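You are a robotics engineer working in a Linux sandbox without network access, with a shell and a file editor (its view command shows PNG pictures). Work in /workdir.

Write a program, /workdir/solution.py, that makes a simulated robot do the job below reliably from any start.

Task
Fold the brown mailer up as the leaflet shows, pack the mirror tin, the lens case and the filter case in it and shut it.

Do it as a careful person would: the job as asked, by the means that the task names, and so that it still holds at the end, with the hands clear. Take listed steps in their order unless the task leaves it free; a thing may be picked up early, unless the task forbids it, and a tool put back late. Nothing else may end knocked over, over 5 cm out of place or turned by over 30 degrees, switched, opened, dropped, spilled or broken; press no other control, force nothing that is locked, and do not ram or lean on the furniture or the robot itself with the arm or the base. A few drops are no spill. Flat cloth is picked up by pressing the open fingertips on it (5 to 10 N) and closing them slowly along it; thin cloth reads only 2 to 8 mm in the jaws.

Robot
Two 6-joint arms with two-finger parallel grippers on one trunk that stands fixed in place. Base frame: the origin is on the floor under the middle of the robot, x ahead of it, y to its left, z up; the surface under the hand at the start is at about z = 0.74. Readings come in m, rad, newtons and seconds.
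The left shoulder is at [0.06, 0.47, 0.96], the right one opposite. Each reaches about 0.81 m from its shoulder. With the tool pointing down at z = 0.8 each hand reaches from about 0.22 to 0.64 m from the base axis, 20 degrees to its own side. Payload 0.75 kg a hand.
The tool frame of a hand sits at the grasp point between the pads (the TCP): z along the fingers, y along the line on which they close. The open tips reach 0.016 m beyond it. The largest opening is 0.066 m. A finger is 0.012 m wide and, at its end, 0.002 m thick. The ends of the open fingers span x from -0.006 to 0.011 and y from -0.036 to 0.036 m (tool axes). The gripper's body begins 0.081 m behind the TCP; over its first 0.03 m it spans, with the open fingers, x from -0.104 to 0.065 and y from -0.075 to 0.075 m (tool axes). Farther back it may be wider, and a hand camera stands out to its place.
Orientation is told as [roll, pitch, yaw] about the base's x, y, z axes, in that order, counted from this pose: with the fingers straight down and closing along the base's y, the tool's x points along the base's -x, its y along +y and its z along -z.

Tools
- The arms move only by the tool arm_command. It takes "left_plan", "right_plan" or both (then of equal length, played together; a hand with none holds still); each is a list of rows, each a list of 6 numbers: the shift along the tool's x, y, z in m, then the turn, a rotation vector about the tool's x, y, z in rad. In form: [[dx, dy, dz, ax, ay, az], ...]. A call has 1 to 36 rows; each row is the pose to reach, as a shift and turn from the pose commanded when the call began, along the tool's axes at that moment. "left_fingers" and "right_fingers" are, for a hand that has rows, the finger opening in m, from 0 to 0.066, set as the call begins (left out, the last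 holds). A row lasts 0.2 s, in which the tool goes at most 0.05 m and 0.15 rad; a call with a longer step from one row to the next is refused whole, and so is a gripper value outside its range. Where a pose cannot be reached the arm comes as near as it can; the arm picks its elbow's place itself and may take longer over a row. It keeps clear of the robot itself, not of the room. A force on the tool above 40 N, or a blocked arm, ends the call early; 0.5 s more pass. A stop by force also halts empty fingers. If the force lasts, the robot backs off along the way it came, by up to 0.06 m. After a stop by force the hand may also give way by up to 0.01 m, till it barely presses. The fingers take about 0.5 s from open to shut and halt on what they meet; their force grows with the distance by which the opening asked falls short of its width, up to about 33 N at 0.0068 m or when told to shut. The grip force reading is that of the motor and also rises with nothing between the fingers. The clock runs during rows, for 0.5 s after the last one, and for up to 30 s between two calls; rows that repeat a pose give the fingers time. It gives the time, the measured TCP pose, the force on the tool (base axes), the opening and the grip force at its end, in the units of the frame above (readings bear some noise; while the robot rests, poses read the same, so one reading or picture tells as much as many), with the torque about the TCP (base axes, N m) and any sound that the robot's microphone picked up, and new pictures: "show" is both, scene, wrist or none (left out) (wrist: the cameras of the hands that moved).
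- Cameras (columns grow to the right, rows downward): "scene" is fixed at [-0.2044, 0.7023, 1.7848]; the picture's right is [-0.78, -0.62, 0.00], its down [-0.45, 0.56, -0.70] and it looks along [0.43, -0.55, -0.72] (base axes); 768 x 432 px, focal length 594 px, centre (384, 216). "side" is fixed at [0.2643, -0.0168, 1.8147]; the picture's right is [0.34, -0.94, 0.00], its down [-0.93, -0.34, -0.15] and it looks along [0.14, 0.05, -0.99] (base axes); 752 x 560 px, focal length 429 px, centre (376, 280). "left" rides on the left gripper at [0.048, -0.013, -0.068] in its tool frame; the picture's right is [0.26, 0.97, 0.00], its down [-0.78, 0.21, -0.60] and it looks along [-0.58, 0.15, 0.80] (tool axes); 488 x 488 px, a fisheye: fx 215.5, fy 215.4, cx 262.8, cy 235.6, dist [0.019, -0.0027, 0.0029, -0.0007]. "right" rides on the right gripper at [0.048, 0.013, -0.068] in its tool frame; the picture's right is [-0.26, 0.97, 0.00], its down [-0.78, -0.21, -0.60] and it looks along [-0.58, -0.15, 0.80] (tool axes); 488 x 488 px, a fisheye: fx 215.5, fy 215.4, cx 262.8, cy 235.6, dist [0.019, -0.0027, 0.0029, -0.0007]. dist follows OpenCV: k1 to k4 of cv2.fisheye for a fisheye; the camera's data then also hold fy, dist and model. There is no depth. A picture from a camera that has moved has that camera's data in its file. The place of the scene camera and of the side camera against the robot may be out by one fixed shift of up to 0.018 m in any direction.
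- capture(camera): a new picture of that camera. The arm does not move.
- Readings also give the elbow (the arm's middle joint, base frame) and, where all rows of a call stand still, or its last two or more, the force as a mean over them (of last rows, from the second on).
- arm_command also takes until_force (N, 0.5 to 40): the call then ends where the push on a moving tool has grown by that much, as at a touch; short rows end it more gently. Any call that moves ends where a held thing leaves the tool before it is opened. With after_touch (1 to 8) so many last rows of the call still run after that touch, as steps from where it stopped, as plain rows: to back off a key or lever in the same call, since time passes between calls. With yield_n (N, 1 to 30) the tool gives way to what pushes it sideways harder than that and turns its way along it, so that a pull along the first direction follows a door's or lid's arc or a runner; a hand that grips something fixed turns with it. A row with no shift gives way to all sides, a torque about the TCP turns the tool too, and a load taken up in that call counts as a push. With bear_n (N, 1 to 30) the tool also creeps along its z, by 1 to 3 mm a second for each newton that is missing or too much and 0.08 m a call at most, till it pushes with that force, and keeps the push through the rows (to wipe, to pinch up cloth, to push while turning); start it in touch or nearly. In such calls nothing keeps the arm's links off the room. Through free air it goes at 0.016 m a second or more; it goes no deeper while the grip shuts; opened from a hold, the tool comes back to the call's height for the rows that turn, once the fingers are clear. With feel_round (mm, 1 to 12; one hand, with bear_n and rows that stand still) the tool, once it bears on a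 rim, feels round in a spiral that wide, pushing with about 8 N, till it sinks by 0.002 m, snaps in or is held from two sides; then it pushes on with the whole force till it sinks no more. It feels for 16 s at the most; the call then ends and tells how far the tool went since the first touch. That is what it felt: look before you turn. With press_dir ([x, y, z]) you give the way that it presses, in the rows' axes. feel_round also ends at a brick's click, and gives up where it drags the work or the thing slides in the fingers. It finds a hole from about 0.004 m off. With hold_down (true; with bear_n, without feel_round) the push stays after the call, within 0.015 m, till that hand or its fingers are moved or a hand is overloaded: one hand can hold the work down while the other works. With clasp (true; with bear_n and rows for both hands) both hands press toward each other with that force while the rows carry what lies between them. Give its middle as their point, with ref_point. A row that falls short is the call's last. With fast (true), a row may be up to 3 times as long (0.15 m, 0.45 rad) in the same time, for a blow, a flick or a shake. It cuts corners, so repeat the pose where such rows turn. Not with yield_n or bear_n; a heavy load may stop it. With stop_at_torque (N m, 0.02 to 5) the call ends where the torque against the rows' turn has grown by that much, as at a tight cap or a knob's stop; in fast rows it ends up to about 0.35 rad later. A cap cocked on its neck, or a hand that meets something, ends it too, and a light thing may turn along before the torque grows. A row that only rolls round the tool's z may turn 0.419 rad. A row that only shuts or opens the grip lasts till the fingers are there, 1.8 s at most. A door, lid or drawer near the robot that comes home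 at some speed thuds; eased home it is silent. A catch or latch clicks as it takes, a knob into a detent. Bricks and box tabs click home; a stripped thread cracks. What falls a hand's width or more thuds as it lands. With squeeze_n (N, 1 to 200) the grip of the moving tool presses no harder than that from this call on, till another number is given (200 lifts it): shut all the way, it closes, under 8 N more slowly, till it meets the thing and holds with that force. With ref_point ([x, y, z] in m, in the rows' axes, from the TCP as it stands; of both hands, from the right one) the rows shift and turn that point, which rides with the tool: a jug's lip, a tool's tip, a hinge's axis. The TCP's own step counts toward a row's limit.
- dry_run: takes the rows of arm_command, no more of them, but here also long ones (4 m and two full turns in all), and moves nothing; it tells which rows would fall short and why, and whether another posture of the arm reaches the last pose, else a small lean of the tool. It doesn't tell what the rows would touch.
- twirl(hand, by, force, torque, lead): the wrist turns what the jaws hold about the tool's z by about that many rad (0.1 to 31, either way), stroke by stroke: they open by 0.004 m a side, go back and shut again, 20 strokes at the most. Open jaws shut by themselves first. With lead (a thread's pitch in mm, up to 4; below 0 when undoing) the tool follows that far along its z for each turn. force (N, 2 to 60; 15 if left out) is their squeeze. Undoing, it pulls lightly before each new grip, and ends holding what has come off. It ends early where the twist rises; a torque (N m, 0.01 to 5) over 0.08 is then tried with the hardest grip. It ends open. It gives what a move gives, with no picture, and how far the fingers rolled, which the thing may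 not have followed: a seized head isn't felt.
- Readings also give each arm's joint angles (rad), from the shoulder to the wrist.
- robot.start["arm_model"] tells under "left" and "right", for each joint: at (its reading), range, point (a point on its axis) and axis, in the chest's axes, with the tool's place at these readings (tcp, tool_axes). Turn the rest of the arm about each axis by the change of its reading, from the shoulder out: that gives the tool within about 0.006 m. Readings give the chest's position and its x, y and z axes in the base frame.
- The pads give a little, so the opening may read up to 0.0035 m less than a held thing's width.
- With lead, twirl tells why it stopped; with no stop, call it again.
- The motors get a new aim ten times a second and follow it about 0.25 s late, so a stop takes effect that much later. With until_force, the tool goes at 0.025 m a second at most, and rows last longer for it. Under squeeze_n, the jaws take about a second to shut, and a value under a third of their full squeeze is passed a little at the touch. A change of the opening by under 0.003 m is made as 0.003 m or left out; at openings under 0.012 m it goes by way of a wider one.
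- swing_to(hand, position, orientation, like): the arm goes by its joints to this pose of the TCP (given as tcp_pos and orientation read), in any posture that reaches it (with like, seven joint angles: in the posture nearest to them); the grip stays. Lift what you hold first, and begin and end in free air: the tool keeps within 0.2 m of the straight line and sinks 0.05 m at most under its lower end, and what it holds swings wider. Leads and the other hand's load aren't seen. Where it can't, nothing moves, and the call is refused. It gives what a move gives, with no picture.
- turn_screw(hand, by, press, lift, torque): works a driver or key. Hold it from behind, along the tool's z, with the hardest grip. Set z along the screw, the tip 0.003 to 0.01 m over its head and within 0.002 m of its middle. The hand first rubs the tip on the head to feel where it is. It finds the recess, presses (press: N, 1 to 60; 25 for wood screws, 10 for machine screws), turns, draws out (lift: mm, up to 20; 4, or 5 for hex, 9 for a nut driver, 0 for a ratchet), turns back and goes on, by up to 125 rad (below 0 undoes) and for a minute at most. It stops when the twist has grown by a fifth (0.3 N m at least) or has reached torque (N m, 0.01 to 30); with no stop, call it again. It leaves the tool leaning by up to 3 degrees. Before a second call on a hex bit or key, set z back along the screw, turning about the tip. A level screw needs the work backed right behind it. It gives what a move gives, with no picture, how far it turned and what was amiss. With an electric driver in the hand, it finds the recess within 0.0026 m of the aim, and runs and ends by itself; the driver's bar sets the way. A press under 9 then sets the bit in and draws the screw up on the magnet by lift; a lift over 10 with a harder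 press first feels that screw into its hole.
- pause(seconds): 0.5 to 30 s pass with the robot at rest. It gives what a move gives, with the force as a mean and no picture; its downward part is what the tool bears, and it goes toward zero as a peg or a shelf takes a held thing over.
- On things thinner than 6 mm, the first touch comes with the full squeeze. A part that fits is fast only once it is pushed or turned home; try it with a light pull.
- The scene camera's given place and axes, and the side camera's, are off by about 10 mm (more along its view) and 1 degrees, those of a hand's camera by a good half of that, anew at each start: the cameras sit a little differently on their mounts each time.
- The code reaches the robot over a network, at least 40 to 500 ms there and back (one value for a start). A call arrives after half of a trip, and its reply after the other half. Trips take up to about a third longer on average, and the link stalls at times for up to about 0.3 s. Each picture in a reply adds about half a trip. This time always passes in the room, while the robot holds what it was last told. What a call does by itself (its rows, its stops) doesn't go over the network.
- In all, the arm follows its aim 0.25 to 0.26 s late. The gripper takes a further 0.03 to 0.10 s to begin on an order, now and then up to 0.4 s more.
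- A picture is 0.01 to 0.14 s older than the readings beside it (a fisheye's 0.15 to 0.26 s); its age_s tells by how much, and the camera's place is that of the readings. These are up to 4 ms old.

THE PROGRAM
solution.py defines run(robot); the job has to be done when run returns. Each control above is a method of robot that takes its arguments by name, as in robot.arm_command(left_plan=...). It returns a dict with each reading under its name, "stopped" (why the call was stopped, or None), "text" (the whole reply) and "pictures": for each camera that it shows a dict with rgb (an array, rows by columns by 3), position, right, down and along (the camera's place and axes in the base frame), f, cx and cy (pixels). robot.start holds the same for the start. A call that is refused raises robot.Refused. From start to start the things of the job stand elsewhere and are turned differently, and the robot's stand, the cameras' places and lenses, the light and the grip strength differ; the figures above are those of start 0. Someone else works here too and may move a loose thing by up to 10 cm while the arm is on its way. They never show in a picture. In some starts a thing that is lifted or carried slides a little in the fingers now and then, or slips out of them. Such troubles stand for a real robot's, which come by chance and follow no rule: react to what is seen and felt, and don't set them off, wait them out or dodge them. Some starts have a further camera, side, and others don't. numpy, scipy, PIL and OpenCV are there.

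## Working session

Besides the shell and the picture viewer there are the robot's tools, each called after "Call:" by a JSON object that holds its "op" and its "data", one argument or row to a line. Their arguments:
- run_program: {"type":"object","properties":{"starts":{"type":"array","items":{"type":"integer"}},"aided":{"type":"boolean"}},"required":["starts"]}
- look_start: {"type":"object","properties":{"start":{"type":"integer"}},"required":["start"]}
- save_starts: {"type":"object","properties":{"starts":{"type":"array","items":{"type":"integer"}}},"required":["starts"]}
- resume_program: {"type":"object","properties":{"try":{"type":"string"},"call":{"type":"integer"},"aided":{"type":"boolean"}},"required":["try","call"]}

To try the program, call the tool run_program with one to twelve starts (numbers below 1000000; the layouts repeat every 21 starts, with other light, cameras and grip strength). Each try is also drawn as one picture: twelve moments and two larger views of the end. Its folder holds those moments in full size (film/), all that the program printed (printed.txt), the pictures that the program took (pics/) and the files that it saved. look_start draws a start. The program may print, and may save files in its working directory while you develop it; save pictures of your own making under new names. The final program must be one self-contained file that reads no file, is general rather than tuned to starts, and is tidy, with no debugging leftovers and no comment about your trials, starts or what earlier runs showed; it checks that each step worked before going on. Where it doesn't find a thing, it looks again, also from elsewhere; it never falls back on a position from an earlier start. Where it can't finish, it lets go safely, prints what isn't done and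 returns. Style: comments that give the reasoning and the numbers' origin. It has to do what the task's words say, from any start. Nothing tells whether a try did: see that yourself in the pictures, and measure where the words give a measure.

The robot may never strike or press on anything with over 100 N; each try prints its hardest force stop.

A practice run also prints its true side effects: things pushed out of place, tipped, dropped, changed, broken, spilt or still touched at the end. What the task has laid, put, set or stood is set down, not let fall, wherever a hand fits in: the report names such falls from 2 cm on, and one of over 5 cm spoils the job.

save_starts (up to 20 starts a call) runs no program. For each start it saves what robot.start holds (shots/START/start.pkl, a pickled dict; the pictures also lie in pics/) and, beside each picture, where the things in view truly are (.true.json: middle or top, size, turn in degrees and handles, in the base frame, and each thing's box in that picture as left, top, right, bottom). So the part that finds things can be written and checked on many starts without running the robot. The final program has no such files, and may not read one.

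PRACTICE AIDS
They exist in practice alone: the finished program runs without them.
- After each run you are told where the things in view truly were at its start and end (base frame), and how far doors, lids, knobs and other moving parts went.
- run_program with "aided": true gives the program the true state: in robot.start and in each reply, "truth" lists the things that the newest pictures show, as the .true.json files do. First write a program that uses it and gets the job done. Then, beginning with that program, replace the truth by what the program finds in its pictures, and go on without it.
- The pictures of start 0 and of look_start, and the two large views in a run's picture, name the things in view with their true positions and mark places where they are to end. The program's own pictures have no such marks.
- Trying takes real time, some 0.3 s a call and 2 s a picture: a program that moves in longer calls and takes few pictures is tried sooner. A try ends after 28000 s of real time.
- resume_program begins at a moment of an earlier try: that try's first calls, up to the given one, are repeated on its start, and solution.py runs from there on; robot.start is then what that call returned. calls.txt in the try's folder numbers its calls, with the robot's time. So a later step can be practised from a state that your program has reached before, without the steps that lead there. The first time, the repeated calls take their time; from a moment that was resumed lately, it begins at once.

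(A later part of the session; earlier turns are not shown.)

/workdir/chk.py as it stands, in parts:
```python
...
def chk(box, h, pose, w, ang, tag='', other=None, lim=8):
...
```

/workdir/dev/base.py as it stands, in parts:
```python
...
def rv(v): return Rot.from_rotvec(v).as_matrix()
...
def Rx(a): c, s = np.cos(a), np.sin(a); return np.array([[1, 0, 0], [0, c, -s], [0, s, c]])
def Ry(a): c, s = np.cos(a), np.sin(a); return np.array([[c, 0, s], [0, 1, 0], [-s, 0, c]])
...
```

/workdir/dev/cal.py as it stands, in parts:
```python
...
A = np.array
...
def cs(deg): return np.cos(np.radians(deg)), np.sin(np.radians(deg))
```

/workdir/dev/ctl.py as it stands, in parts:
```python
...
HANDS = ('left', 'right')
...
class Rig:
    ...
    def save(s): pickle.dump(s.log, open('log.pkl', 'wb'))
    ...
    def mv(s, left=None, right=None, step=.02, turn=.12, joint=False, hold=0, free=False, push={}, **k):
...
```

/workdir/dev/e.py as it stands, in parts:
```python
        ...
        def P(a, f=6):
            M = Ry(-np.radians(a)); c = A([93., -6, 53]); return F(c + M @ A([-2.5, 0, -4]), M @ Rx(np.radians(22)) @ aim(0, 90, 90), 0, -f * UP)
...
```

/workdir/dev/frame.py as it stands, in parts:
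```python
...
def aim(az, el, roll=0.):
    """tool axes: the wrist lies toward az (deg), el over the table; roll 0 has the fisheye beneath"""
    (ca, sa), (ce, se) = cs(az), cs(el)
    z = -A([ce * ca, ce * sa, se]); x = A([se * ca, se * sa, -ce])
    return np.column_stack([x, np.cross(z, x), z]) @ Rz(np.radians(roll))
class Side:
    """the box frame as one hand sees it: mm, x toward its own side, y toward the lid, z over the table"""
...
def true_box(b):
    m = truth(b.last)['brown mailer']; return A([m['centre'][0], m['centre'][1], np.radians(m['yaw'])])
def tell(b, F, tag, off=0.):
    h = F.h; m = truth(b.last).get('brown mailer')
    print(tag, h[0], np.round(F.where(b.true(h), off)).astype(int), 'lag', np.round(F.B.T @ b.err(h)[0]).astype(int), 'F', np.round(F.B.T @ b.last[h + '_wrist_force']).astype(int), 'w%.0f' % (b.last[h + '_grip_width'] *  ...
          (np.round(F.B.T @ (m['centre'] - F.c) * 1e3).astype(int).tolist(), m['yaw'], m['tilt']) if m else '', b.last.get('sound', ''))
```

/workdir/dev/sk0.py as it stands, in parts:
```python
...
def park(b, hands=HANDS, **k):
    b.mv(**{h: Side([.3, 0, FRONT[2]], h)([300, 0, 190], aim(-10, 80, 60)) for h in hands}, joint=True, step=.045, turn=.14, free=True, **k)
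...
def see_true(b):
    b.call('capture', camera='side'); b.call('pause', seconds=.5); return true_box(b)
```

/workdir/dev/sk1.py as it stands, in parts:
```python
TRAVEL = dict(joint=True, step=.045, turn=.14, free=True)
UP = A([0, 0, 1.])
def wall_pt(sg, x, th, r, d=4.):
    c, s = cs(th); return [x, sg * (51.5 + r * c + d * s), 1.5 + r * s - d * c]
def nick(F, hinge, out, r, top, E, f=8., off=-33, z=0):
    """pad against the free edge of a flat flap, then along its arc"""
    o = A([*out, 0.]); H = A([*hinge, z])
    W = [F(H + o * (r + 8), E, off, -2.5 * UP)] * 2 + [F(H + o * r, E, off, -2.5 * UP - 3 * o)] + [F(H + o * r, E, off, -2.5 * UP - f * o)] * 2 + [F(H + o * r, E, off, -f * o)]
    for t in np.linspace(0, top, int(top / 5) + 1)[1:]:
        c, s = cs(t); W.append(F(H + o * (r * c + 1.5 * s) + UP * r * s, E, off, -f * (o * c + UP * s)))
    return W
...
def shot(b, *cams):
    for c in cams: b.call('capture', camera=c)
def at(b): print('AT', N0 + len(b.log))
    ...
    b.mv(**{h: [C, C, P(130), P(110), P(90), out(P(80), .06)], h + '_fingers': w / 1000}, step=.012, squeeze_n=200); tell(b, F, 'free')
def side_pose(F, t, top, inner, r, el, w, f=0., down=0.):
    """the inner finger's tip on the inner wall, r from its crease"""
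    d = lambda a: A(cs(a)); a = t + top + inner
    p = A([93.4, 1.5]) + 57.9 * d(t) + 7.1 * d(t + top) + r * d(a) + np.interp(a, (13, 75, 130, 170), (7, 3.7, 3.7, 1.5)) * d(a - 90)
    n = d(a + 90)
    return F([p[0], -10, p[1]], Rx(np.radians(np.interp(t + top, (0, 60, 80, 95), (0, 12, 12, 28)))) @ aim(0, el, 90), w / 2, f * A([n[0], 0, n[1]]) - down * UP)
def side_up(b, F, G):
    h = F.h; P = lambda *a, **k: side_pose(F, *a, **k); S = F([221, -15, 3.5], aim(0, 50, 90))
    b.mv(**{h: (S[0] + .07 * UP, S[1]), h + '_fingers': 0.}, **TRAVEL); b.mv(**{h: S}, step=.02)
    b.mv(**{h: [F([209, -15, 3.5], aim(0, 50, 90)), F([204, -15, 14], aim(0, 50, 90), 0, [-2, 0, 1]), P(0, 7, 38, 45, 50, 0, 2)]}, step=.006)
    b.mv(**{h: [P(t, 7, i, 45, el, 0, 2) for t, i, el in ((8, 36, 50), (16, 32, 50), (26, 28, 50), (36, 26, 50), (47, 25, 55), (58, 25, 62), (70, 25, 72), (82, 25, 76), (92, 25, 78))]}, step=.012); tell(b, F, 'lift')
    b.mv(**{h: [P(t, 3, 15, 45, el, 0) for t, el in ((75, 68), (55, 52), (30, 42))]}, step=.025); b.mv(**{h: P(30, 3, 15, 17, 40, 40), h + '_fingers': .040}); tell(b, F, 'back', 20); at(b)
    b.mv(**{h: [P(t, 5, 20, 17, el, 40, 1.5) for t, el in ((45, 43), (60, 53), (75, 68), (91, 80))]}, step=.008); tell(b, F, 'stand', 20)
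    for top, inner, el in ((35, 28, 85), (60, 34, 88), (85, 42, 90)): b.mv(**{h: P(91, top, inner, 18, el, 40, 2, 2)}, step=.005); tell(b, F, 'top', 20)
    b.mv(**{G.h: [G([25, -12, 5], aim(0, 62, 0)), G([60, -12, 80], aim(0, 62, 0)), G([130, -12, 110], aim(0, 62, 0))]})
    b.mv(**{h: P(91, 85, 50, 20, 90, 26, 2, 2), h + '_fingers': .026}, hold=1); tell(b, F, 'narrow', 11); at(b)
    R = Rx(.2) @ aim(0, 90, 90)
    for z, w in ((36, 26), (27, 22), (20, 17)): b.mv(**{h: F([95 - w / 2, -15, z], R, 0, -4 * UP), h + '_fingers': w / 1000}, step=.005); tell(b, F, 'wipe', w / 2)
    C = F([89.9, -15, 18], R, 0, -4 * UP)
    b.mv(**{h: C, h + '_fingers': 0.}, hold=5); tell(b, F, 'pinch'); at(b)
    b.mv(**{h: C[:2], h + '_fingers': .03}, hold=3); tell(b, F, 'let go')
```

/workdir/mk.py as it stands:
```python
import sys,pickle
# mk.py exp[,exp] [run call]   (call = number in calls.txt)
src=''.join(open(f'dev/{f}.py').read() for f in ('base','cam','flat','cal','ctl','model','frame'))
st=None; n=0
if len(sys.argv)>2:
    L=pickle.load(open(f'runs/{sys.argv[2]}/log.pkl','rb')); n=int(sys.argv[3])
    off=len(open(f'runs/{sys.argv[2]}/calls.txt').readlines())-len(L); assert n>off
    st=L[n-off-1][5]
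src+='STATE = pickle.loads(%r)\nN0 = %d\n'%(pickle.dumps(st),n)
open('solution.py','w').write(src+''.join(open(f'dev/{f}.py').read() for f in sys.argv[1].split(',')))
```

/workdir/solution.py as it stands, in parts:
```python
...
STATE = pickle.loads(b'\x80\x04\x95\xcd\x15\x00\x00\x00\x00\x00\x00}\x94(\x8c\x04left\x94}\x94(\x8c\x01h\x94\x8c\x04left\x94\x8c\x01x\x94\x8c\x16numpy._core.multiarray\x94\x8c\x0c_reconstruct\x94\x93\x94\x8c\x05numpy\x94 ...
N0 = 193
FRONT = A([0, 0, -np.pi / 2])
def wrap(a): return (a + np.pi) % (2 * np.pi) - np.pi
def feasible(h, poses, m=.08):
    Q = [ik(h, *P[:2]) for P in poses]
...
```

Call:
{"op": "resume_program", "data": {
  "try": "043_start9",
  "call": 193,
  "aided": true
}}

```text
start 9: the program ran to its end; ended at 389 s after 11 calls; force stops 0; side effects: optics mailer flap is still touched; picture: runs/044_start9/film.png
truly, at the start (base frame, m): brown mailer middle [0.367, 0.065, 0.741], turned -97.0 degrees; mirror tin middle [0.365, 0.356, 0.748], turned 42.0 degrees; brown mailer inside top [0.371, 0.064, 0.743], turned -97.0 degrees; lens case middle [0.554, 0.258, 0.748], turned -77.0 degrees; filter case middle [0.257, -0.204, 0.748], turned 59.0 degrees; brown mailer right wall top middle [0.349, -0.089, 0.741], turned to -0.0 degrees (shut 90.0, open 0.0); brown mailer right outer wall middle [0.352, -0.057, 0.741], turned to -0.0 degrees (shut 90.0, open 0.0); brown mailer right inner wall middle [0.345, -0.12, 0.741], turned to -0.0 degrees (shut 90.0, open 0.0); brown mailer right front ear middle [0.275, -0.037, 0.741], turned to -0.0 degrees (shut 90.0, open 0.0); brown mailer right back ear middle [0.432, -0.056, 0.741], turned to 0.0 degrees (shut 90.0, open 0.0); brown mailer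 right lid wing middle [0.513, -0.056, 0.741], turned to 0.0 degrees (shut 90.0, open 0.0); brown mailer front wall middle [0.287, 0.074, 0.741], turned to 0.0 degrees (shut 90.0, open 0.0); brown mailer back wall middle [0.447, 0.055, 0.741], turned to -0.0 degrees (shut 90.0, open 0.0); brown mailer left inner wall middle [0.389, 0.25, 0.741], turned to -0.0 degrees (shut 90.0, open 0.0); brown mailer left wall top middle [0.385, 0.219, 0.741], turned to -0.0 degrees (shut 90.0, open 0.0); brown mailer lid middle [0.525, 0.046, 0.741], turned to -0.0 degrees (shut 90.0, open 0.0)
truly, at the end (base frame, m): brown mailer middle [0.383, 0.008, 0.743], turned -85.0 degrees; mirror tin middle [0.365, 0.356, 0.748], turned 42.0 degrees; brown mailer inside top [0.387, 0.009, 0.744], turned -85.0 degrees; lens case middle [0.554, 0.258, 0.748], turned -77.0 degrees; filter case middle [0.362, -0.379, 0.748], turned 21.0 degrees; brown mailer right wall top middle [0.392, -0.081, 0.801], turned to 82.6 degrees (shut 90.0, open 0.0); brown mailer right inner wall middle [0.391, -0.078, 0.773], turned to 96.7 degrees (shut 90.0, open 0.0); brown mailer right outer wall middle [0.392, -0.085, 0.772], turned to 89.6 degrees (shut 90.0, open 0.0); brown mailer right front ear middle [0.362, -0.084, 0.772], turned to 89.4 degrees (shut 90.0, open 0.0); brown mailer right back ear middle [0.421, -0.079, 0.77], turned to 89.4 degrees (shut 90.0, open 0.0); brown mailer right lid wing middle [0.443, -0.089, 0.85], turned to 7.2 degrees (shut 90.0, open 0.0); brown mailer front wall middle [0.332, 0.004, 0.773], turned to 88.4 degrees (shut 90.0, open 0.0); brown mailer back wall middle [0.435, 0.013, 0.771], turned to 90.1 degrees (shut 90.0, open 0.0); brown mailer left inner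 wall middle [0.366, 0.194, 0.743], turned to 0.4 degrees (shut 90.0, open 0.0); brown mailer lid middle [0.437, 0.013, 0.849], turned to 0.1 degrees (shut 90.0, open 0.0); brown mailer left wall top middle [0.369, 0.163, 0.743], turned to 0.2 degrees (shut 90.0, open 0.0)
truly, parts that move: brown mailer right wall top turns from 90 (shut) to 0 (open) degrees: -0 at the start, -0 to 83.6 on the way, 82.6 at the end; brown mailer right outer wall turns from 90 (shut) to 0 (open) degrees: -0 at the start, -0 to 90.4 on the way, 89.6 at the end; brown mailer right inner wall turns from 90 (shut) to 0 (open) degrees: -0 at the start, -0 to 113 on the way, 96.7 at the end; brown mailer right front ear turns from 90 (shut) to 0 (open) degrees: -0 at the start, -0 to 90 on the way, 89.4 at the end; brown mailer right back ear turns from 90 (shut) to 0 (open) degrees: 0 at the start, 0 to 90 on the way, 89.4 at the end; brown mailer right lid wing turns from 90 (shut) to 0 (open) degrees: 0 at the start, 0 to 7.2 on the way, 7.2 at the end; brown mailer front wall turns from 90 (shut) to 0 (open) degrees: 0 at the start, 0 to 88.4 on the way, 88.4 at the end; brown mailer back wall turns from 90 (shut) to 0 (open) degrees: -0 at the start, -0 to 91.5 on the way, 90.1 at the end
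a0 g18.6 w8.4 [90.1, 66.9, 113.0, None] [91. -9. 49.] 1.0 []
a5 g20.3 w9.0 [90.2, 67.9, 112.0, None] [92. -9. 48.] 8.0 []
a10 g18.0 w9.9 [90.2, 68.3, 111.7, None] [91. -8. 49.] 7.0 []
AT 196
far off g18.2 w9.9 [90.4, 68.6, 111.4, 90.6] [92. -7. 48.] 7.0 []
a15 g18.6 w11.4 [90.4, 77.2, 103.1, 90.2] [91. -8. 47.] 7.0 []
a20 g18.6 w12.9 [90.4, 83.5, 96.9, 90.2] [92. -8. 47.] 6.0 ['heard: click']
a26 g18.3 w14.1 [90.4, 83.6, 96.8, 90.2] [92. -7. 48.] 6.0 []
a32 g18.2 w15.6 [90.4, 83.6, 96.8, 90.1] [92. -7. 49.] 6.0 []
AT 203
open g0.0 w36.6 [89.6, 82.6, 96.7, 90.1] [95. -5. 46.] -3.0 []
```

```bash
cd /workdir
cat chk.py; cat t21.py | head -30; cat dev/cal.py dev/cam.py dev/flat.py
```

```text
for f in ('base','cam','flat','cal','ctl','model','frame'): exec(open(f'dev/{f}.py').read())
def slab(P, poly):
    H = cv2.convexHull(A(poly, np.float32))[:, 0].astype(float); E = np.roll(H, -1, 0) - H; N = np.c_[E[:, 1], -E[:, 0]]; N /= np.linalg.norm(N, axis=1)[:, None] + 1e-9
    N *= np.sign(((H - H.mean(0)) * N).sum(1))[:, None]
    d = (P[:, :2] @ N.T - (H * N).sum(1)).max(1); e = abs(P[:, 2]) - 1.5
    return np.where((d > 0) & (e > 0), np.hypot(d, e), np.maximum(d, e))
_hexa = hexa
def hexa(c, n=(5,5,5)): return _hexa(c, tuple(2 * k for k in n))
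def cloud(h, pose, w): return {k: pose[0] * 1000 + v @ pose[1].T for k, v in hand_parts(h, w / 1000).items()}
def chk(box, h, pose, w, ang, tag='', other=None, lim=8):
    B = Rz(box[2]); c = A([box[0], box[1], .74]) * 1000; T = placed(ang); out = []; C = cloud(h, pose, w)
    for k, W in C.items():
        P = (W - c) @ B
        if P[:, 2].min() < lim: out.append('%s/table %.0f' % (k, P[:, 2].min()))
        d = np.maximum(180 - W[:, 0], 0) * 0 + np.maximum(W[:, 0] - 180, W[:, 2] - 830)
        if d.min() < lim: out.append('%s/stand %.0f' % (k, d.min()))
        for n, (R, t) in T.items():
            d = slab((P - t) @ R, PANELS[n][3]); i = d.argmin()
            if d[i] < lim and P[i, 2] > 6: out.append('%s/%s %.0f@%.0f' % (k, n, d[i], 16 - ((W[i] - pose[0] * 1000) @ pose[1])[2]))
    if other:
        from scipy.spatial import cKDTree
        O = cloud(OTHER[h], *other); d = cKDTree(np.vstack(list(O.values()))).query(np.vstack(list(C.values())))[0].min(); out.append('hands %.0f' % d)
    q = ik(h, *pose[:2])
    print(tag, 'UNREACH' if q is None else np.round(q, 1), ', '.join(out))
exec(open('chk.py').read()); exec(open('dev/sk1.py').read())
box=[.38,0,-np.pi/2]; F=Side(box,'right'); G=Side(box,'left')
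base=dict(back=92,lid=4,wingR=16,front=84,fearR=89,bearR=89,fearL=89,bearL=89); H=G([90,19,19],Rx(np.radians(30)) @ aim(0, 90, -90))
for t,top,i,r,el,w in ((0,0,10,60,50,0),(0,7,38,45,50,0),(36,7,26,45,50,0),(70,7,25,45,72,0),(92,7,25,45,78,0),(30,3,15,17,40,40),(60,5,20,17,53,40),(90,5,20,17,80,40),(90,85,42,18,90,40),(90,90,85,40,90,12)):
    ang=dict(base,outerR=t,topR=top,innerR=i); P=side_pose(F,t,top,i,r,el,w)
    chk(box,'right',P,w,ang,(t,top,i),(H,3),lim=6)
from scipy.optimize import least_squares
A = np.array
def prep(c):
    return c
class Cal:
    def __init__(s): s.x = np.zeros(12); s.obs = []
    def add(s, h, q, p, R, p2, R2):
        tp, tR = fk(h, q); s.obs.append((q, tR.T @ (p - tp), tR.T @ R, p2, R2))
        def res(x):
            out = []
            for q, pc, Rc, p2, R2 in s.obs:
                a, M = fk(h, q + x[:6]); pp = a + M @ (pc + x[6:9]); RR = M @ rv(x[9:12]) @ Rc
                out += [(pp + RR @ Rc.T @ -pc - (p2 + R2 @ Rc.T @ -pc)) / .001, logR(RR @ R2.T) / .004]
            return np.r_[np.concatenate(out), x[:6] / A([.015, .015, .015, .04, .04, .04]), x[6:9] / .004, x[9:12] / .01]
        s.x = least_squares(res, s.x).x
class Rig(Bot):
    def __init__(s, robot, state=None):
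        Bot.__init__(s, robot); s.cal = {'left': Cal(), 'right': Cal()}
        if state:
            s.cmd = state['cmd']
            for h in s.cal: s.cal[h].x = state['x'][h]
    def call(s, name, **k):
        r = Bot.call(s, name, **k); s.log[-1] += ({h: s.cal[h].x.copy() for h in s.cal},)
        return r
    def true(s, h): return fk(h, joints(s.last, h) + s.cal[h].x[:6])
    def tocmd(s, h, p, R):
        q = ik(h, A(p, float), R)
        if q is None: raise ValueError('out of reach %s %s' % (h, p))
        if np.any(q < QLO) or np.any(q > QHI): print('LIMIT', h, np.round(q, 2))
        return fk(h, q - s.cal[h].x[:6])
    def mv(s, left=None, right=None, **k):
        W = {h: [s.tocmd(h, *x) for x in (w if isinstance(w, list) else [w])] for h, w in (('left', left), ('right', right)) if w is not None}
        before = dict(s.cmd); r = s.go(**W, **k)
        if r['stopped']:
            for h in W:   # the command lies on the path, where the tool got to
                path = [before[h]] + W[h]; m = s.pose(h)[0]; best = None
                for (a, Ra), (b, Rb) in zip(path, path[1:]):
                    u = np.clip((m - a) @ (b - a) / ((b - a) @ (b - a) + 1e-12), -1 if a is path[0][0] else 0, 1); pt = a + u * (b - a)
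                    if best is None or np.linalg.norm(pt - m) < best[0]: best = (np.linalg.norm(pt - m), pt, Ra @ rv(max(u, 0) * logR(Ra.T @ Rb)))
                s.cmd[h] = best[1:]
            s.log[-1] = s.log[-1][:3] + (dict(s.cmd),) + s.log[-1][4:]
        return r
    def jmv(s, **k):
        W = {}
        for h in ('left', 'right'):
            if h in k:
                w = k.pop(h); Q = [ik(h, *s.cmd[h])] + [ik(h, *s.tocmd(h, *x)) for x in (w if isinstance(w, list) else [w])]
                W[h] = [fk(h, a + (b - a) * u) for a, b in zip(Q, Q[1:]) for u in np.arange(1, 7) / 6]
        return s.go(**W, **dict(dict(step=.045, turn=.14), **k))
    def calibrate(s, c0, yaw):
        park = {'left': (A([.3, .38, 1.0]), R0), 'right': (A([.3, -.38, 1.0]), R0)}
        s.go(**park, step=.045); B = Rz(yaw); c0 = A([c0[0], c0[1], .743])
        for h in ('right', 'left'):
            for az, tilt, roll, d in ((1.0, .2, -1.2, .13), (1.7, .7, -1.2, .13), (1.7, .7, 0, .13), (1.2, .25, 0, .13), (.2, .4, .8, .13)):
                az *= SG[h]; R = Rz(az) @ Ry(-tilt) @ Rz(roll * SG[h]) @ R0
                p = c0 + [.02, 0, 0] - R[:, 2] * d + R[:, 0] * .02; p[1] += -SG[h] * .04 - c0[1]
                r = s.jmv(**{h: (p, R)}, hold=2, show='wrist')
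                c = r['pictures'][h]; p, R = campose(c)
                p1, R1, I = fit_flat(c, B.T @ (p - c0), B.T @ R)
                s.cal[h].add(h, joints(r, h), p, R, c0 + B @ p1, B @ R1)
            s.jmv(**{h: park[h]}); print(h, np.round(np.degrees(s.cal[h].x[:6]), 1), np.round(s.cal[h].x[6:9] * 1e3, 1))
def angles(r):
    return ' '.join('%s=%.0f' % (''.join(w[0] for w in n.split()), t['now']) for n, t in sorted(truth(r).items()) if 'now' in t and abs(t['now']) > .5)
class Frame:
    def __init__(s, c, yaw): s.c = A([c[0], c[1], .74]); s.B = Rz(yaw)
    def tip(s, p, R, side=0, w=0.0):
        """pose of the TCP for a fingertip at p (mm, blank frame, z above table)"""
        R = s.B @ R
        return s.c + s.B @ (A(p) / 1000) - R @ [.0036, side * w / 2, .016], R
    def where(s, b, h, side=0):
        p, R = b.true(h); return s.B.T @ (p + R @ [.0036, side * b.last[h + '_grip_width'] / 2, .016] - s.c) * 1000
def show(b, F, h, side, tag):
    T = truth(b.last); m = T.get('brown mailer')
    print(tag, h[0], np.round(F.where(b, h, side), 1), 'lag', np.round(F.B.T @ b.err(h)[0]), 'F', np.round(F.B.T @ b.last[h + '_wrist_force'], 1), 'w%.1f' % (b.last[h + '_grip_width'] * 1e3), angles(b.last),
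          (np.round(F.B.T @ (m['centre'] - F.c) * 1e3).tolist(), m['yaw'], m['tilt']) if m else '', b.last.get('sound', ''))
def cs(deg): return np.cos(np.radians(deg)), np.sin(np.radians(deg))
import json, numpy as np, cv2
from PIL import Image
def load(png):
    c = json.load(open(png[:-4] + '.json')); c['rgb'] = np.array(Image.open(png).convert('RGB'))
    for k in ('position', 'right', 'down', 'along'): c[k] = np.array(c[k], float)
    return c
def campose(c):
    R = np.column_stack([c['right'], c['down'], c['along']]); u, _, v = np.linalg.svd(R)
    return np.array(c['position'], float), u @ v
def proj_c(c, Q):
    if 'dist' in c:
        r = np.hypot(Q[..., 0], Q[..., 1]) + 1e-12; t = np.arctan2(r, Q[..., 2]); k = c['dist']; t2 = t * t
        d = t * (1 + t2 * (k[0] + t2 * (k[1] + t2 * (k[2] + t2 * k[3])))) / r
        return np.stack([c['f'] * d * Q[..., 0] + c['cx'], c['fy'] * d * Q[..., 1] + c['cy']], -1)
    return np.stack([c['f'] * Q[..., 0] / Q[..., 2] + c['cx'], c['f'] * Q[..., 1] / Q[..., 2] + c['cy']], -1)
def proj(c, P, pose=None):
    p, R = pose or campose(c)
    return proj_c(c, (np.asarray(P) - p) @ R)
def rectify(c, centre, yaw, pose=None, res=0.0005, box=(-.24, .24, -.13, .28), z=.743):
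    xs = np.arange(box[0], box[1], res); ys = np.arange(box[3], box[2], -res)
    X, Y = np.meshgrid(xs, ys); co, si = np.cos(yaw), np.sin(yaw)
    P = np.stack([centre[0] + co * X - si * Y, centre[1] + si * X + co * Y, np.full_like(X, z)], -1)
    uv = proj(c, P, pose).astype(np.float32)
    return cv2.remap(c['rgb'], uv[..., 0], uv[..., 1], cv2.INTER_CUBIC)
import numpy as np, cv2
from scipy.ndimage import map_coordinates
HALF = [(0,-100),(5,-101.5),(8.3,-105),(9.5,-109.2),(90,-109.2),(111,-104.5),(136.8,-91.3),(136.8,-57),(135,-54.5),(93.4,-54.5),(93.4,-52.4),(151.3,-52.4),(151.3,-48.4),(158.4,-48.4),(213,-45.2),
 (213,45.2),(158.4,48.4),(151.3,48.4),(151.3,52.4),(93.4,52.4),(93.4,54.5),(135,54.5),(136.8,57),(136.8,91.3),(111,104.5),(90,109.2),(82,110.5),(95,114),(110,126),(123.3,142.5),(130.2,160),(130.6,170),(130,184.3),(82.3,201.8),(82.3,209.1),(77,209.1),(77,240),(74.4,249.7),(67.5,256.6),(58,259.7),(0,259.7)]
def outline():
    H = np.array(HALF) / 1000
    return np.vstack([H, H[-2:0:-1] * [-1, 1]])
def samples(step=.004):
    O = outline(); P = []; T = []; S = []
    for i, (a, b) in enumerate(zip(O, np.roll(O, -1, 0))):
        L = np.linalg.norm(b - a)
        if L < .006: continue
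        n = max(1, int((L - .003) / step))
        for u in (np.arange(n) + .5) / n:
            p = a + (b - a) / L * (.0015 + u * (L - .003))
            if abs(abs(p[1]) - .053) < .003 and abs(p[0]) < .139: continue
            if abs(p[0]) > .21 and abs(p[1]) < .011: continue
            if abs(p[0]) < .1 and abs(p[1] - .11) < .006: continue
            P.append(p); T.append((b - a) / L); S.append(i)
    P = np.array(P); T = np.array(T)
    return np.c_[P, np.zeros(len(P))], np.c_[T[:, 1], -T[:, 0], np.zeros(len(P))], np.array(S)
def sample_img(im, uv):
    return cv2.remap(im, uv[..., 0].astype(np.float32), uv[..., 1].astype(np.float32), cv2.INTER_LINEAR, borderValue=0)
def fit_flat(c, p, R, reach=(30, 20, 12, 6, 3, 3)):
    """camera pose (p,R) in the blank's frame (z=0 at top face)"""
    P, N, S = samples(); im = cv2.GaussianBlur(c['rgb'].astype(np.float32), (0, 0), .7)
    lg = np.log(im + 8); sat = lg[..., 0] - lg[..., 2]; lum = im.mean(2)
    for L in reach:
        uv = proj(c, P, (p, R)); T = np.cross([0, 0, 1], N)
        t = proj(c, P + T * 1e-4, (p, R)) - uv; n = np.c_[t[:, 1], -t[:, 0]]; n /= np.linalg.norm(n, axis=1)[:, None]
        o = proj(c, P + N * 1e-4, (p, R)) - uv; n *= np.sign((o * n).sum(1))[:, None]; ppm = (o * n).sum(1) * 10
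        s = np.arange(-L - 3, L + 3.01, .5); g = uv[:, None] + s[None, :, None] * n[:, None]
        Sa = sample_img(sat, g); Lu = sample_img(lum, g)
        d = Sa[:, :-6] - Sa[:, 6:]; sm = s[3:-3]
        valid = (np.minimum(Lu[:, :-6], Lu[:, 6:]) > 35)
        d = np.where(valid, d, 0) * np.exp(-.5 * (sm / (1.5 * L))**2)
        k = np.clip(d.argmax(1), 1, d.shape[1] - 2); i = np.arange(len(P)); a, b_, e = d[i, k - 1], d[i, k], d[i, k + 1]
        off = sm[k] + .5 * np.clip(.5 * (a - e) / (a - 2 * b_ + e - 1e-9), -1, 1)
        good = (b_ > .08) & (Lu[i, np.minimum(k + 8, len(s) - 1)] > Lu[i, np.maximum(k - 2, 0)] * 1.05)
        # side faces turned to the camera end at the lower edge
        Pz = P.copy(); Pz[:, 2] = np.where(((p - P) * N).sum(1) > 0, -.003, 0) * SIDE
        tgt = uv + off[:, None] * n
        for it in range(4):
            f = lambda x: ((proj(c, Pz, (p + x[:3], rv(x[3:]) @ R)) - tgt) * n).sum(1)
            r = f(np.zeros(6)); J = np.stack([(f(np.eye(6)[j] * 1e-5) - r) / 1e-5 for j in range(6)], 1)
            w = good / (1 + (r / max(.6, L / 4))**2)
            x = -np.linalg.solve(J.T @ (J * w[:, None]) + np.diag([1e4] * 3 + [1e3] * 3) * (L / 3)**2, J.T @ (w * r))
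            p = p + x[:3]; R = rv(x[3:]) @ R
    r = ((proj(c, Pz, (p, R)) - tgt) * n).sum(1)
    return p, R, dict(good=good, r=r, mm=-r / ppm, S=S, uv=proj(c, Pz, (p, R)), tgt=tgt, facing=((p - P) * N).sum(1) > 0, P=P, cov=np.linalg.inv(J.T @ (J * w[:, None]) + np.eye(6)), ppm=ppm)
SIDE = 1.0
```

View /workdir/runs/044_start9/film.png

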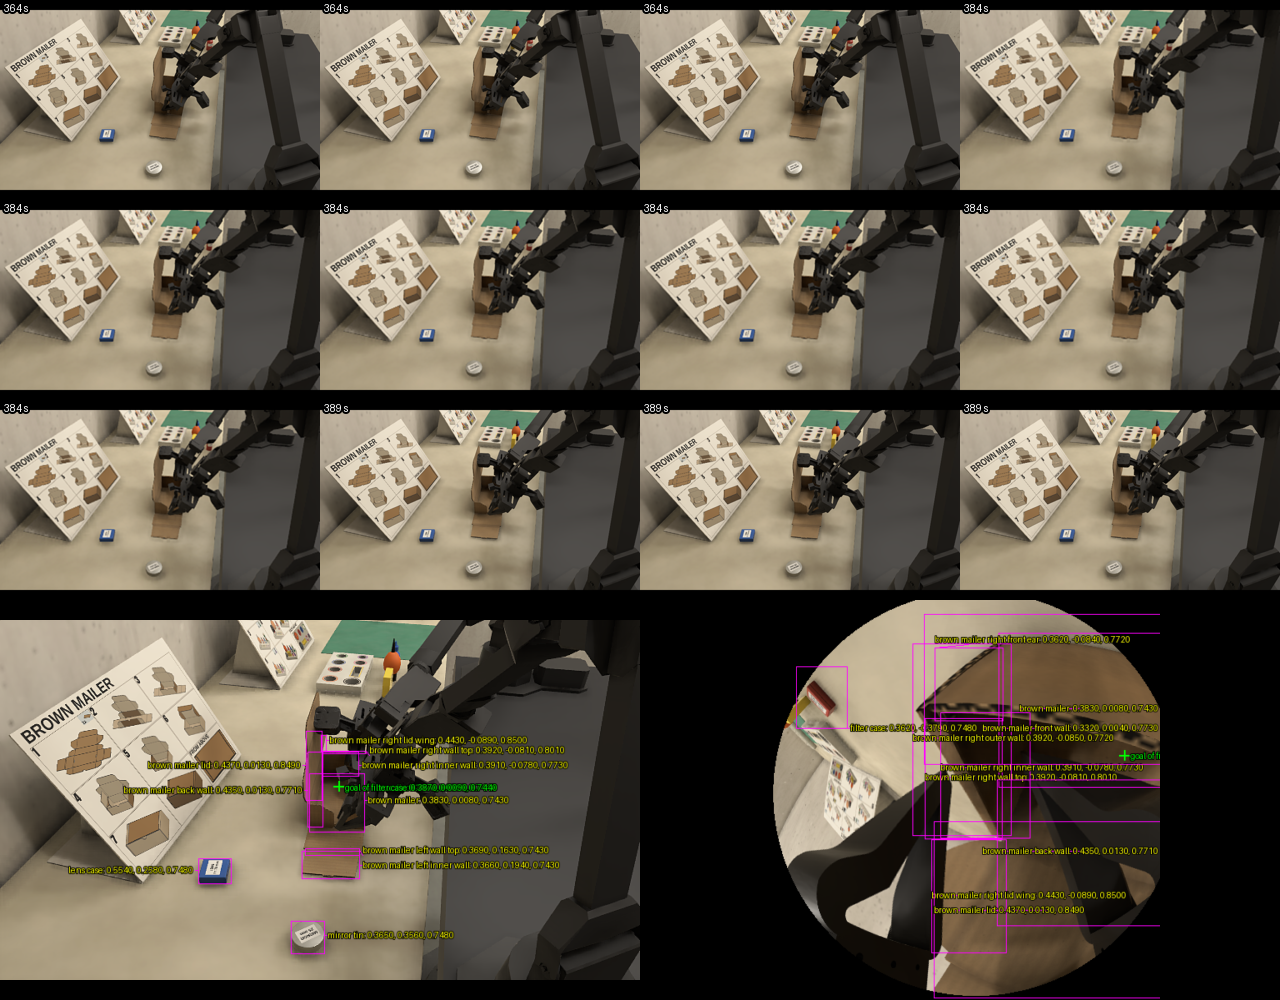

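```bash
cd /workdir && python3 - <<'E'
import re
s=open('dev/sk1.py').read()
s=s[:s.index('def side_pose')]
s+='''def side_pose(F, t, top, inner, r, el, w, f=0., down=0.):
    """the inner finger's tip on the inner wall, r from its crease"""
    d = lambda a: A(cs(a)); a = t + top + inner
    p = A([93.4, 1.5]) + 57.9 * d(t) + 7.1 * d(t + top) + r * d(a) + np.interp(a, (13, 75, 130, 170), (7, 3.7, 3.7, 1.5)) * d(a - 90)
    n = d(a + 90)
    return F([p[0], -12, p[1]], Rx(np.radians(np.interp(t + top, (0, 60, 80, 95), (0, 12, 12, 25)))) @ aim(0, el, 90), w / 2, f * A([n[0], 0, n[1]]) - down * UP)
HOLD = aim(0, 70, 0)
def hold_front(b, G, wall=88, f=12):
    g = G.h; P = lambda z, f=0, y=-51.5: G([48 + (z - 42) * .2, y, z], HOLD, 0, -f * UP); y = wall_pt(-1, 0, wall, 42, 0)[1]
    b.mv(**{g: P(110), g + '_fingers': .036}, **TRAVEL); b.mv(**{g: P(42, 0, y)}); b.mv(**{g: P(42), g + '_fingers': 0.}, hold=4, squeeze_n=200); b.mv(**{g: P(42, f)}, hold=1); tell(b, G, 'hold')
def leave_front(b, G):
    g = G.h; P = lambda z, x=0: G([48 + (z - 42) * .2 + x, -51.5, z], HOLD)
    b.mv(**{g: P(42)}, hold=1); b.mv(**{g: P(42), g + '_fingers': .03}, hold=2); b.mv(**{g: [P(85), P(110, 120)]}, step=.03)
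def heard(b): return any('click' in l[2].get('text', '') for l in b.log[-2:])
def side_up(b, F, G):
    h = F.h; P = lambda *a, **k: side_pose(F, *a, **k); S = F([221, -15, 3.5], aim(0, 50, 90))
    b.mv(**{h: (S[0] + .07 * UP, S[1]), h + '_fingers': 0.}, **TRAVEL); b.mv(**{h: S}, step=.02)
    b.mv(**{h: [F([209, -15, 3.5], aim(0, 50, 90)), F([204, -15, 14], aim(0, 50, 90), 0, [-2, 0, 1]), P(0, 7, 38, 45, 50, 0, 2)]}, step=.006)
    b.mv(**{h: [P(t, 7, i, 45, el, 0, 2) for t, i, el in ((8, 36, 50), (16, 32, 50), (26, 28, 50), (36, 26, 50), (47, 25, 55), (58, 25, 62), (70, 25, 72), (82, 25, 76), (92, 25, 78))]}, step=.012); tell(b, F, 'lift')
    b.mv(**{h: [P(t, 3, 15, 45, el, 0) for t, el in ((75, 68), (55, 52), (30, 42))]}, step=.025); b.mv(**{h: P(30, 3, 15, 17, 40, 40), h + '_fingers': .040})
    b.mv(**{h: [P(t, 5, 20, 17, el, 40, 1.5) for t, el in ((45, 43), (60, 53), (75, 68), (91, 80))]}, step=.008); tell(b, F, 'stand', 20)
    b.mv(**{h: [P(91, top, inner, 18, el, 40, 2, 2) for top, inner, el in ((35, 28, 85), (60, 34, 88), (85, 42, 90))]}, step=.005); tell(b, F, 'top', 20); at(b)
    R = Rx(np.radians(23)) @ aim(0, 90, 90)
    for z, w in ((36, 36), (24, 34), (13, 32)): b.mv(**{h: F([83 + (36 - z) / 23, -8, z], R), h + '_fingers': w / 1000}, step=.005)
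    tell(b, F, 'wipe'); b.mv(**{h: F([90, -8, 12], R), h + '_fingers': 0.}, step=.002, hold=5, squeeze_n=14); tell(b, F, 'low'); at(b)
    leave_front(b, G)
    def roll(a, f=6):
        M = Ry(-np.radians(a)); return F(A([93., -8, 53]) + M @ A([-3, 0, -4]), M @ R, 0, -f * UP)
    b.mv(**{h: F([87, -8, 13], R), h + '_fingers': .02}, hold=2, squeeze_n=200); b.mv(**{h: F([88, -8, 49], R)}, step=.008, hold=1)
    b.mv(**{h: roll(0, 0), h + '_fingers': 0.}, hold=8, squeeze_n=17); tell(b, F, 'high')
    for a in (8, 14, 20, 26, 32):
        b.mv(**{h: roll(a)}, turn=.04, hold=1); tell(b, F, 'roll%d' % a)
        if heard(b): print('click'); break
    b.mv(**{h: roll(a, 0), h + '_fingers': .034}, hold=3, squeeze_n=200); b.mv(**{h: [roll(10, 0), F([90, -25, 95], R), F([170, -25, 110], R)]}); tell(b, F, 'off')
'''
open('dev/sk1.py','w').write(s)
E
cat > t22.py <<'E'
exec(open('chk.py').read()); exec(open('dev/sk1.py').read())
box=[.38,0,-np.pi/2]; F=Side(box,'right'); G=Side(box,'left')
base=dict(back=90,front=88,fearR=89,bearR=89,fearL=89,bearL=89,outerL=90,topL=84,innerL=96); H=G([48,-51.5,42],HOLD)
chk(box,'left',H,3,base,'hold'); chk(box,'left',H,36,base,'hold')
for t in (2,-32):
    E=rv(np.cross(UP,[1,0,0])*np.radians(t))@aim(0,90,-90); k=np.sign(E[0,1]); chk(box,'right',F([152.7,-14,3],E,-33*k),60,dict(base,innerR=max(0,-t)),'lever',(H,3))
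for t,top,i,r,el,w in ((0,0,10,60,50,0),(36,7,26,45,50,0),(70,7,25,45,72,0),(92,7,25,45,78,0),(90,5,20,17,80,40),(90,85,42,18,90,40)):
    ang=dict(base,outerR=t,topR=top,innerR=i); P=side_pose(F,t,top,i,r,el,w)
    chk(box,'right',P,w,ang,(t,top,i),(H,3),lim=6)
R = Rx(np.radians(23)) @ aim(0, 90, 90)
chk(box,'right',F([84,-8,13],R),32,dict(base,outerR=90,topR=90,innerR=65),'wipe',(H,3))
for a in (0,30):
    M = Ry(-np.radians(a)); chk(box,'right',F(A([93., -8, 53]) + M @ A([-3, 0, -4]), M @ R),9+a/5,dict(base,outerR=90,topR=70,innerR=110),'roll',(G([182,-51,110],HOLD),30))
E
python3 t22.py
```

```text
hold [ 0.9  0.6  1.7  0.4  0.6 -0.9] f+/front 1@0, f-/front -1@-0
hold [ 0.9  0.6  1.7  0.4  0.6 -0.9] 
lever [ 0.7  0.6  1.9  0.   0.7 -2.4] f+/table 1, f-/table 3, hands 115
lever [ 0.9  0.8  1.4 -0.3  1.4 -2.1] f+/innerR 5@0, f-/table 3, f-/front 7@76, f-/fearR -1@76, f-/bearR 3@69, rail/front 4@97, fish/wingR 3@101, hands 18
(0, 0, 10) [ 0.3  0.6  2.2  1.4  0.7 -0.9] f+/table 5, f+/innerR 5@2, f-/table 4, hands 219
(36, 7, 26) [ 0.5  0.3  2.2  1.3  0.5 -0.7] f+/innerR -0@6, f-/innerR 2@0, hands 157
(70, 7, 25) [0.8 0.3 1.9 0.1 0.6 0.7] f+/innerR 0@-0, f-/innerR 2@0, hands 61
(92, 7, 25) [ 1.   0.4  1.8 -0.5  0.6  1.3] f+/innerR -1@0, f-/innerR 1@0, hands 7
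(90, 5, 20) [ 1.   0.4  1.9 -0.5  0.5  1.4] f+/innerR -0@-0, hands 38
(90, 85, 42) [ 1.   0.6  1.7 -0.6  0.7  1.5] f+/innerR -1@0, hands 6
wipe [ 1.   0.7  1.7 -0.6  0.7  1.5] f+/front 3@59, f+/innerR -1@8, f-/fearR 8@0, f-/outerR 5@-0, d405/lid 5@116, d405/tuck 4@116, hands 36
roll [ 1.   0.6  1.7 -0.5  0.7  1.4] f+/fearR 4@0, f+/outerR 6@0, f+/topR 2@10, f+/innerR -0@0, f-/fearR 3@0, f-/outerR -0@-0, f-/topR 2@10, f-/innerR 6@-0, d405/tuck 4@116, hands 155
roll [ 1.1  0.9  1.2 -0.6  1.4  1.2] f+/fearR 2@0, f+/outerR 5@0, f+/innerR -1@-0, f-/outerR 0@6, f-/topR 1@8, f-/innerR 5@12, d405/tuck 4@116, hands 76
```

```bash
cd /workdir && sed -i 's/^HOLD = aim(0, 70, 0)/HOLD = aim(0, 60, 0)/; s/G(\[48 + (z - 42) \* .2/G([50 + (z - 42) * .3/' dev/sk1.py && cat > t22.py <<'E'
exec(open('chk.py').read()); exec(open('dev/sk1.py').read())
box=[.38,0,-np.pi/2]; F=Side(box,'right'); G=Side(box,'left')
base=dict(back=90,front=88,fearR=89,bearR=89,fearL=89,bearL=89,outerL=90,topL=84,innerL=96); H=G([50,-51.5,42],HOLD)
chk(box,'left',H,3,base,'hold'); chk(box,'left',H,36,base,'hold')
W=nick(F,(158.4,-25),(1,0),54.8,45,aim(0,85,90))
chk(box,'right',W[0],66,base,'nick',(H,3));chk(box,'right',W[-1],66,dict(base,innerR=45),'nick',(H,3))
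for t,top,i,r,el,w in ((92,7,25,45,78,0),(90,85,42,18,90,40)):
    ang=dict(base,outerR=t,topR=top,innerR=i); P=side_pose(F,t,top,i,r,el,w)
    chk(box,'right',P,w,ang,(t,top,i),(H,3),lim=6)
E
python3 t22.py
cat > dev/e.py <<'E'
def run(robot):
    b = Rig(robot, STATE); see = lambda: see_true(b)
    try:
        box = true_box(b); S = {h: Side(box, h) for h in HANDS}; S['right'].c[2] -= .002; F, G = S['left'], S['right']; h = F.h
        R = Rx(np.radians(22)) @ aim(0, 90, 90)
        b.mv(right=[G([90, -6, 50], Ry(-.2) @ R), G([90, -25, 100], R), G([170, -25, 110], R)])
        box = see(); S = {h: Side(box, h) for h in HANDS}; S['right'].c[2] -= .002; F, G = S['left'], S['right']
        hold_front(b, G, f=16); at(b)
        W = nick(F, (158.4, -25), (1, 0), 54.8, 45, aim(0, 85, 90))
        b.mv(**{h: (W[0][0] + .08 * UP, W[0][1]), h + '_fingers': .066}, **TRAVEL); b.mv(**{h: (W[0][0] + .008 * UP, W[0][1])}); b.mv(**{h: W}, step=.006); tell(b, F, 'nick', -33)
        b.mv(**{h: [F([225, -25, 45], W[0][1] * 0 + aim(0, 85, 90), -33), F([250, -25, 70], aim(0, 85, 90), -33)]}); tell(b, F, 'free'); at(b)
        side_up(b, F, G); park(b); at(b); shot(b, 'side', 'scene')
    finally: b.save()
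E
python3 mk.py sk0,sk1,e 044_start9 204
```

```text
hold [ 0.9  0.5  1.8  0.8  0.5 -1.4] f+/front 1@-0, f-/front -1@-0
hold [ 0.9  0.5  1.8  0.8  0.5 -1.4] 
nick [0.7 0.5 1.9 0.1 0.6 0.6] f+/table 6, f-/table -0, hands 151
nick [0.8 0.5 1.8 0.1 0.8 0.7] f-/innerR 0@-0, hands 118
(92, 7, 25) [ 1.   0.4  1.8 -0.5  0.6  1.3] f+/innerR -1@0, f-/innerR 1@0, hands 30
(90, 85, 42) [ 1.   0.6  1.7 -0.6  0.7  1.5] f+/innerR -1@0, hands 34
```

Call:
{"op": "resume_program", "data": {
  "try": "044_start9",
  "call": 204,
  "aided": true
}}

```text
start 9: the program ran to its end; ended at 457 s after 35 calls; force stops 0; side effects: none; picture: runs/045_start9/film.png
truly, at the start (base frame, m): brown mailer middle [0.367, 0.065, 0.741], turned -97.0 degrees; mirror tin middle [0.365, 0.356, 0.748], turned 42.0 degrees; brown mailer inside top [0.371, 0.064, 0.743], turned -97.0 degrees; lens case middle [0.554, 0.258, 0.748], turned -77.0 degrees; filter case middle [0.257, -0.204, 0.748], turned 59.0 degrees; brown mailer right wall top middle [0.349, -0.089, 0.741], turned to -0.0 degrees (shut 90.0, open 0.0); brown mailer right outer wall middle [0.352, -0.057, 0.741], turned to -0.0 degrees (shut 90.0, open 0.0); brown mailer right inner wall middle [0.345, -0.12, 0.741], turned to -0.0 degrees (shut 90.0, open 0.0); brown mailer right front ear middle [0.275, -0.037, 0.741], turned to -0.0 degrees (shut 90.0, open 0.0); brown mailer right back ear middle [0.432, -0.056, 0.741], turned to 0.0 degrees (shut 90.0, open 0.0); brown mailer right lid wing middle [0.513, -0.056, 0.741], turned to 0.0 degrees (shut 90.0, open 0.0); brown mailer front wall middle [0.287, 0.074, 0.741], turned to 0.0 degrees (shut 90.0, open 0.0); brown mailer back wall middle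 [0.447, 0.055, 0.741], turned to -0.0 degrees (shut 90.0, open 0.0); brown mailer left inner wall middle [0.389, 0.25, 0.741], turned to -0.0 degrees (shut 90.0, open 0.0); brown mailer left wall top middle [0.385, 0.219, 0.741], turned to -0.0 degrees (shut 90.0, open 0.0); brown mailer lid middle [0.525, 0.046, 0.741], turned to -0.0 degrees (shut 90.0, open 0.0)
truly, at the end (base frame, m): brown mailer middle [0.388, 0.009, 0.741], turned -85.0 degrees; mirror tin middle [0.365, 0.356, 0.748], turned 42.0 degrees; brown mailer inside top [0.392, 0.01, 0.743], turned -85.0 degrees; lens case middle [0.554, 0.258, 0.748], turned -77.0 degrees; filter case middle [0.362, -0.379, 0.748], turned 21.0 degrees; brown mailer left lid wing middle [0.429, 0.117, 0.85], turned to 0.2 degrees (shut 90.0, open 0.0); brown mailer left wall top middle [0.38, 0.099, 0.8], turned to 86.4 degrees (shut 90.0, open 0.0); acetone dropper middle [0.265, -0.502, 0.785], turned -90.0 degrees; brown mailer left front ear middle [0.351, 0.097, 0.769], turned to 89.4 degrees (shut 90.0, open 0.0); brown mailer right lid wing middle [0.445, -0.089, 0.85], turned to 7.2 degrees (shut 90.0, open 0.0); brown mailer left outer wall middle [0.38, 0.103, 0.771], turned to 89.5 degrees (shut 90.0, open 0.0); brown mailer left inner wall middle [0.381, 0.096, 0.772], turned to 92.9 degrees (shut 90.0, open 0.0); brown mailer right wall top middle [0.396, -0.08, 0.8], turned to 82.5 degrees (shut 90.0, open 0.0); brown mailer left back ear middle [0.409, 0.102, 0.769], turned to 89.4 degrees (shut 90.0, open 0.0); lens tissue pack middle [0.355, -0.523, 0.771], turned -90.0 degrees; brown mailer right front ear middle [0.367, -0.083, 0.769], turned to 89.4 degrees (shut 90.0, open 0.0)
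truly, parts that move: brown mailer right wall top turns from 90 (shut) to 0 (open) degrees: -0 at the start, -0 to 83.6 on the way, 82.5 at the end; brown mailer right outer wall turns from 90 (shut) to 0 (open) degrees: -0 at the start, -0 to 90.4 on the way, 89.6 at the end; brown mailer right inner wall turns from 90 (shut) to 0 (open) degrees: -0 at the start, -0 to 113 on the way, 96.8 at the end; brown mailer right front ear turns from 90 (shut) to 0 (open) degrees: -0 at the start, -0 to 90 on the way, 89.4 at the end; brown mailer right back ear turns from 90 (shut) to 0 (open) degrees: 0 at the start, 0 to 90 on the way, 89.4 at the end; brown mailer right lid wing turns from 90 (shut) to 0 (open) degrees: 0 at the start, 0 to 7.2 on the way, 7.2 at the end; brown mailer front wall turns from 90 (shut) to 0 (open) degrees: 0 at the start, 0 to 91.1 on the way, 89.8 at the end; brown mailer back wall turns from 90 (shut) to 0 (open) degrees: -0 at the start, -0 to 91.5 on the way, 90 at the end
hold r [ 49 -51  43] lag [-1  0  0] F [-7  4 13] w2 bw=90 fw=89 rbe=89 rfe=89 riw=97 rlw=7 row=90 rwt=82 ([-1, 2, 4], -85.0, 0) 
AT 211
nick l [201 -25  35] lag [ 3  0 -4] F [ 7  1 -1] w66 fw=90 lbe=87 lfe=88 liw=16 lwt=21 rbe=89 rfe=89 riw=97 row=90 rwt=82 ([-1, 2, 2], -85.0, 0) 
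free l [216 -26  72] lag [-1 -1 -1] F [-3  3 -2] w66 bw=90 fw=90 liw=2 lwt=5 l=1 rbe=89 rfe=89 riw=97 rlw=7 row=90 rwt=82 ([-1, 1, 2], -85.0, 0) 
AT 215
lift l [ 68 -13 106] lag [ 0 -1  0] F [ 4 -1  1] w0 fw=90 lfe=89 liw=16 low=85 lwt=22 rbe=89 rfe=90 riw=97 row=90 rwt=82 ([-5, 3, 1], -86.0, 0) 
stand l [ 88 -13  83] lag [ 0  0 -1] F [ 5 -1  1] w40 fw=90 lbe=89 lfe=89 liw=9 low=88 lwt=13 rfe=89 riw=97 row=90 rwt=82 ([-5, 3, 2], -86.0, 0) 
top l [ 69 -12  52] lag [-1  0  2] F [ 4 -2  7] w40 fw=90 lbe=90 lfe=90 liw=26 low=90 lwt=100 rfe=89 riw=97 row=90 rwt=82 ([-5, 3, 1], -86.0, 0) 
AT 223
wipe l [81 -8 17] lag [-3  0  4] F [-2  0  5] w34 fw=90 lbe=90 lfe=90 liw=60 low=90 lwt=99 rbe=89 rfe=89 riw=97 row=90 rwt=82 ([-5, 3, 1], -86.0, 0) 
low l [ 83 -12  17] lag [-6 -4  5] F [-4 -1  1] w17 fw=90 lbe=89 lfe=89 liw=90 low=89 lwt=79 rbe=89 rfe=89 riw=97 row=90 rwt=82 ([-2, 0, 1], -85.0, 0) 
AT 227
high l [91 -9 49] lag [ 1 -1  0] F [-3  1  0] w9 bw=90 fw=90 lbe=90 lfe=90 liw=103 low=90 lwt=78 l=1 rlw=7 rwt=82 ([1, 5, 2], -85.0, 0) 
roll8 l [91 -9 48] lag [ 1 -1 -1] F [5 0 7] w10 bw=90 fw=90 lbe=90 lfe=90 liw=93 low=90 lwt=87 l=1 rlw=7 rwt=82 ([1, 5, 1], -85.0, 0) 
click
off l [169 -25 110] lag [-1  0  0] F [-4  2 -1] w34 lbe=89 lfe=89 liw=93 low=90 lwt=86 rfe=89 riw=97 rlw=7 row=90 rwt=82 ([1, 5, 1], -85.0, 0) 
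AT 237
```

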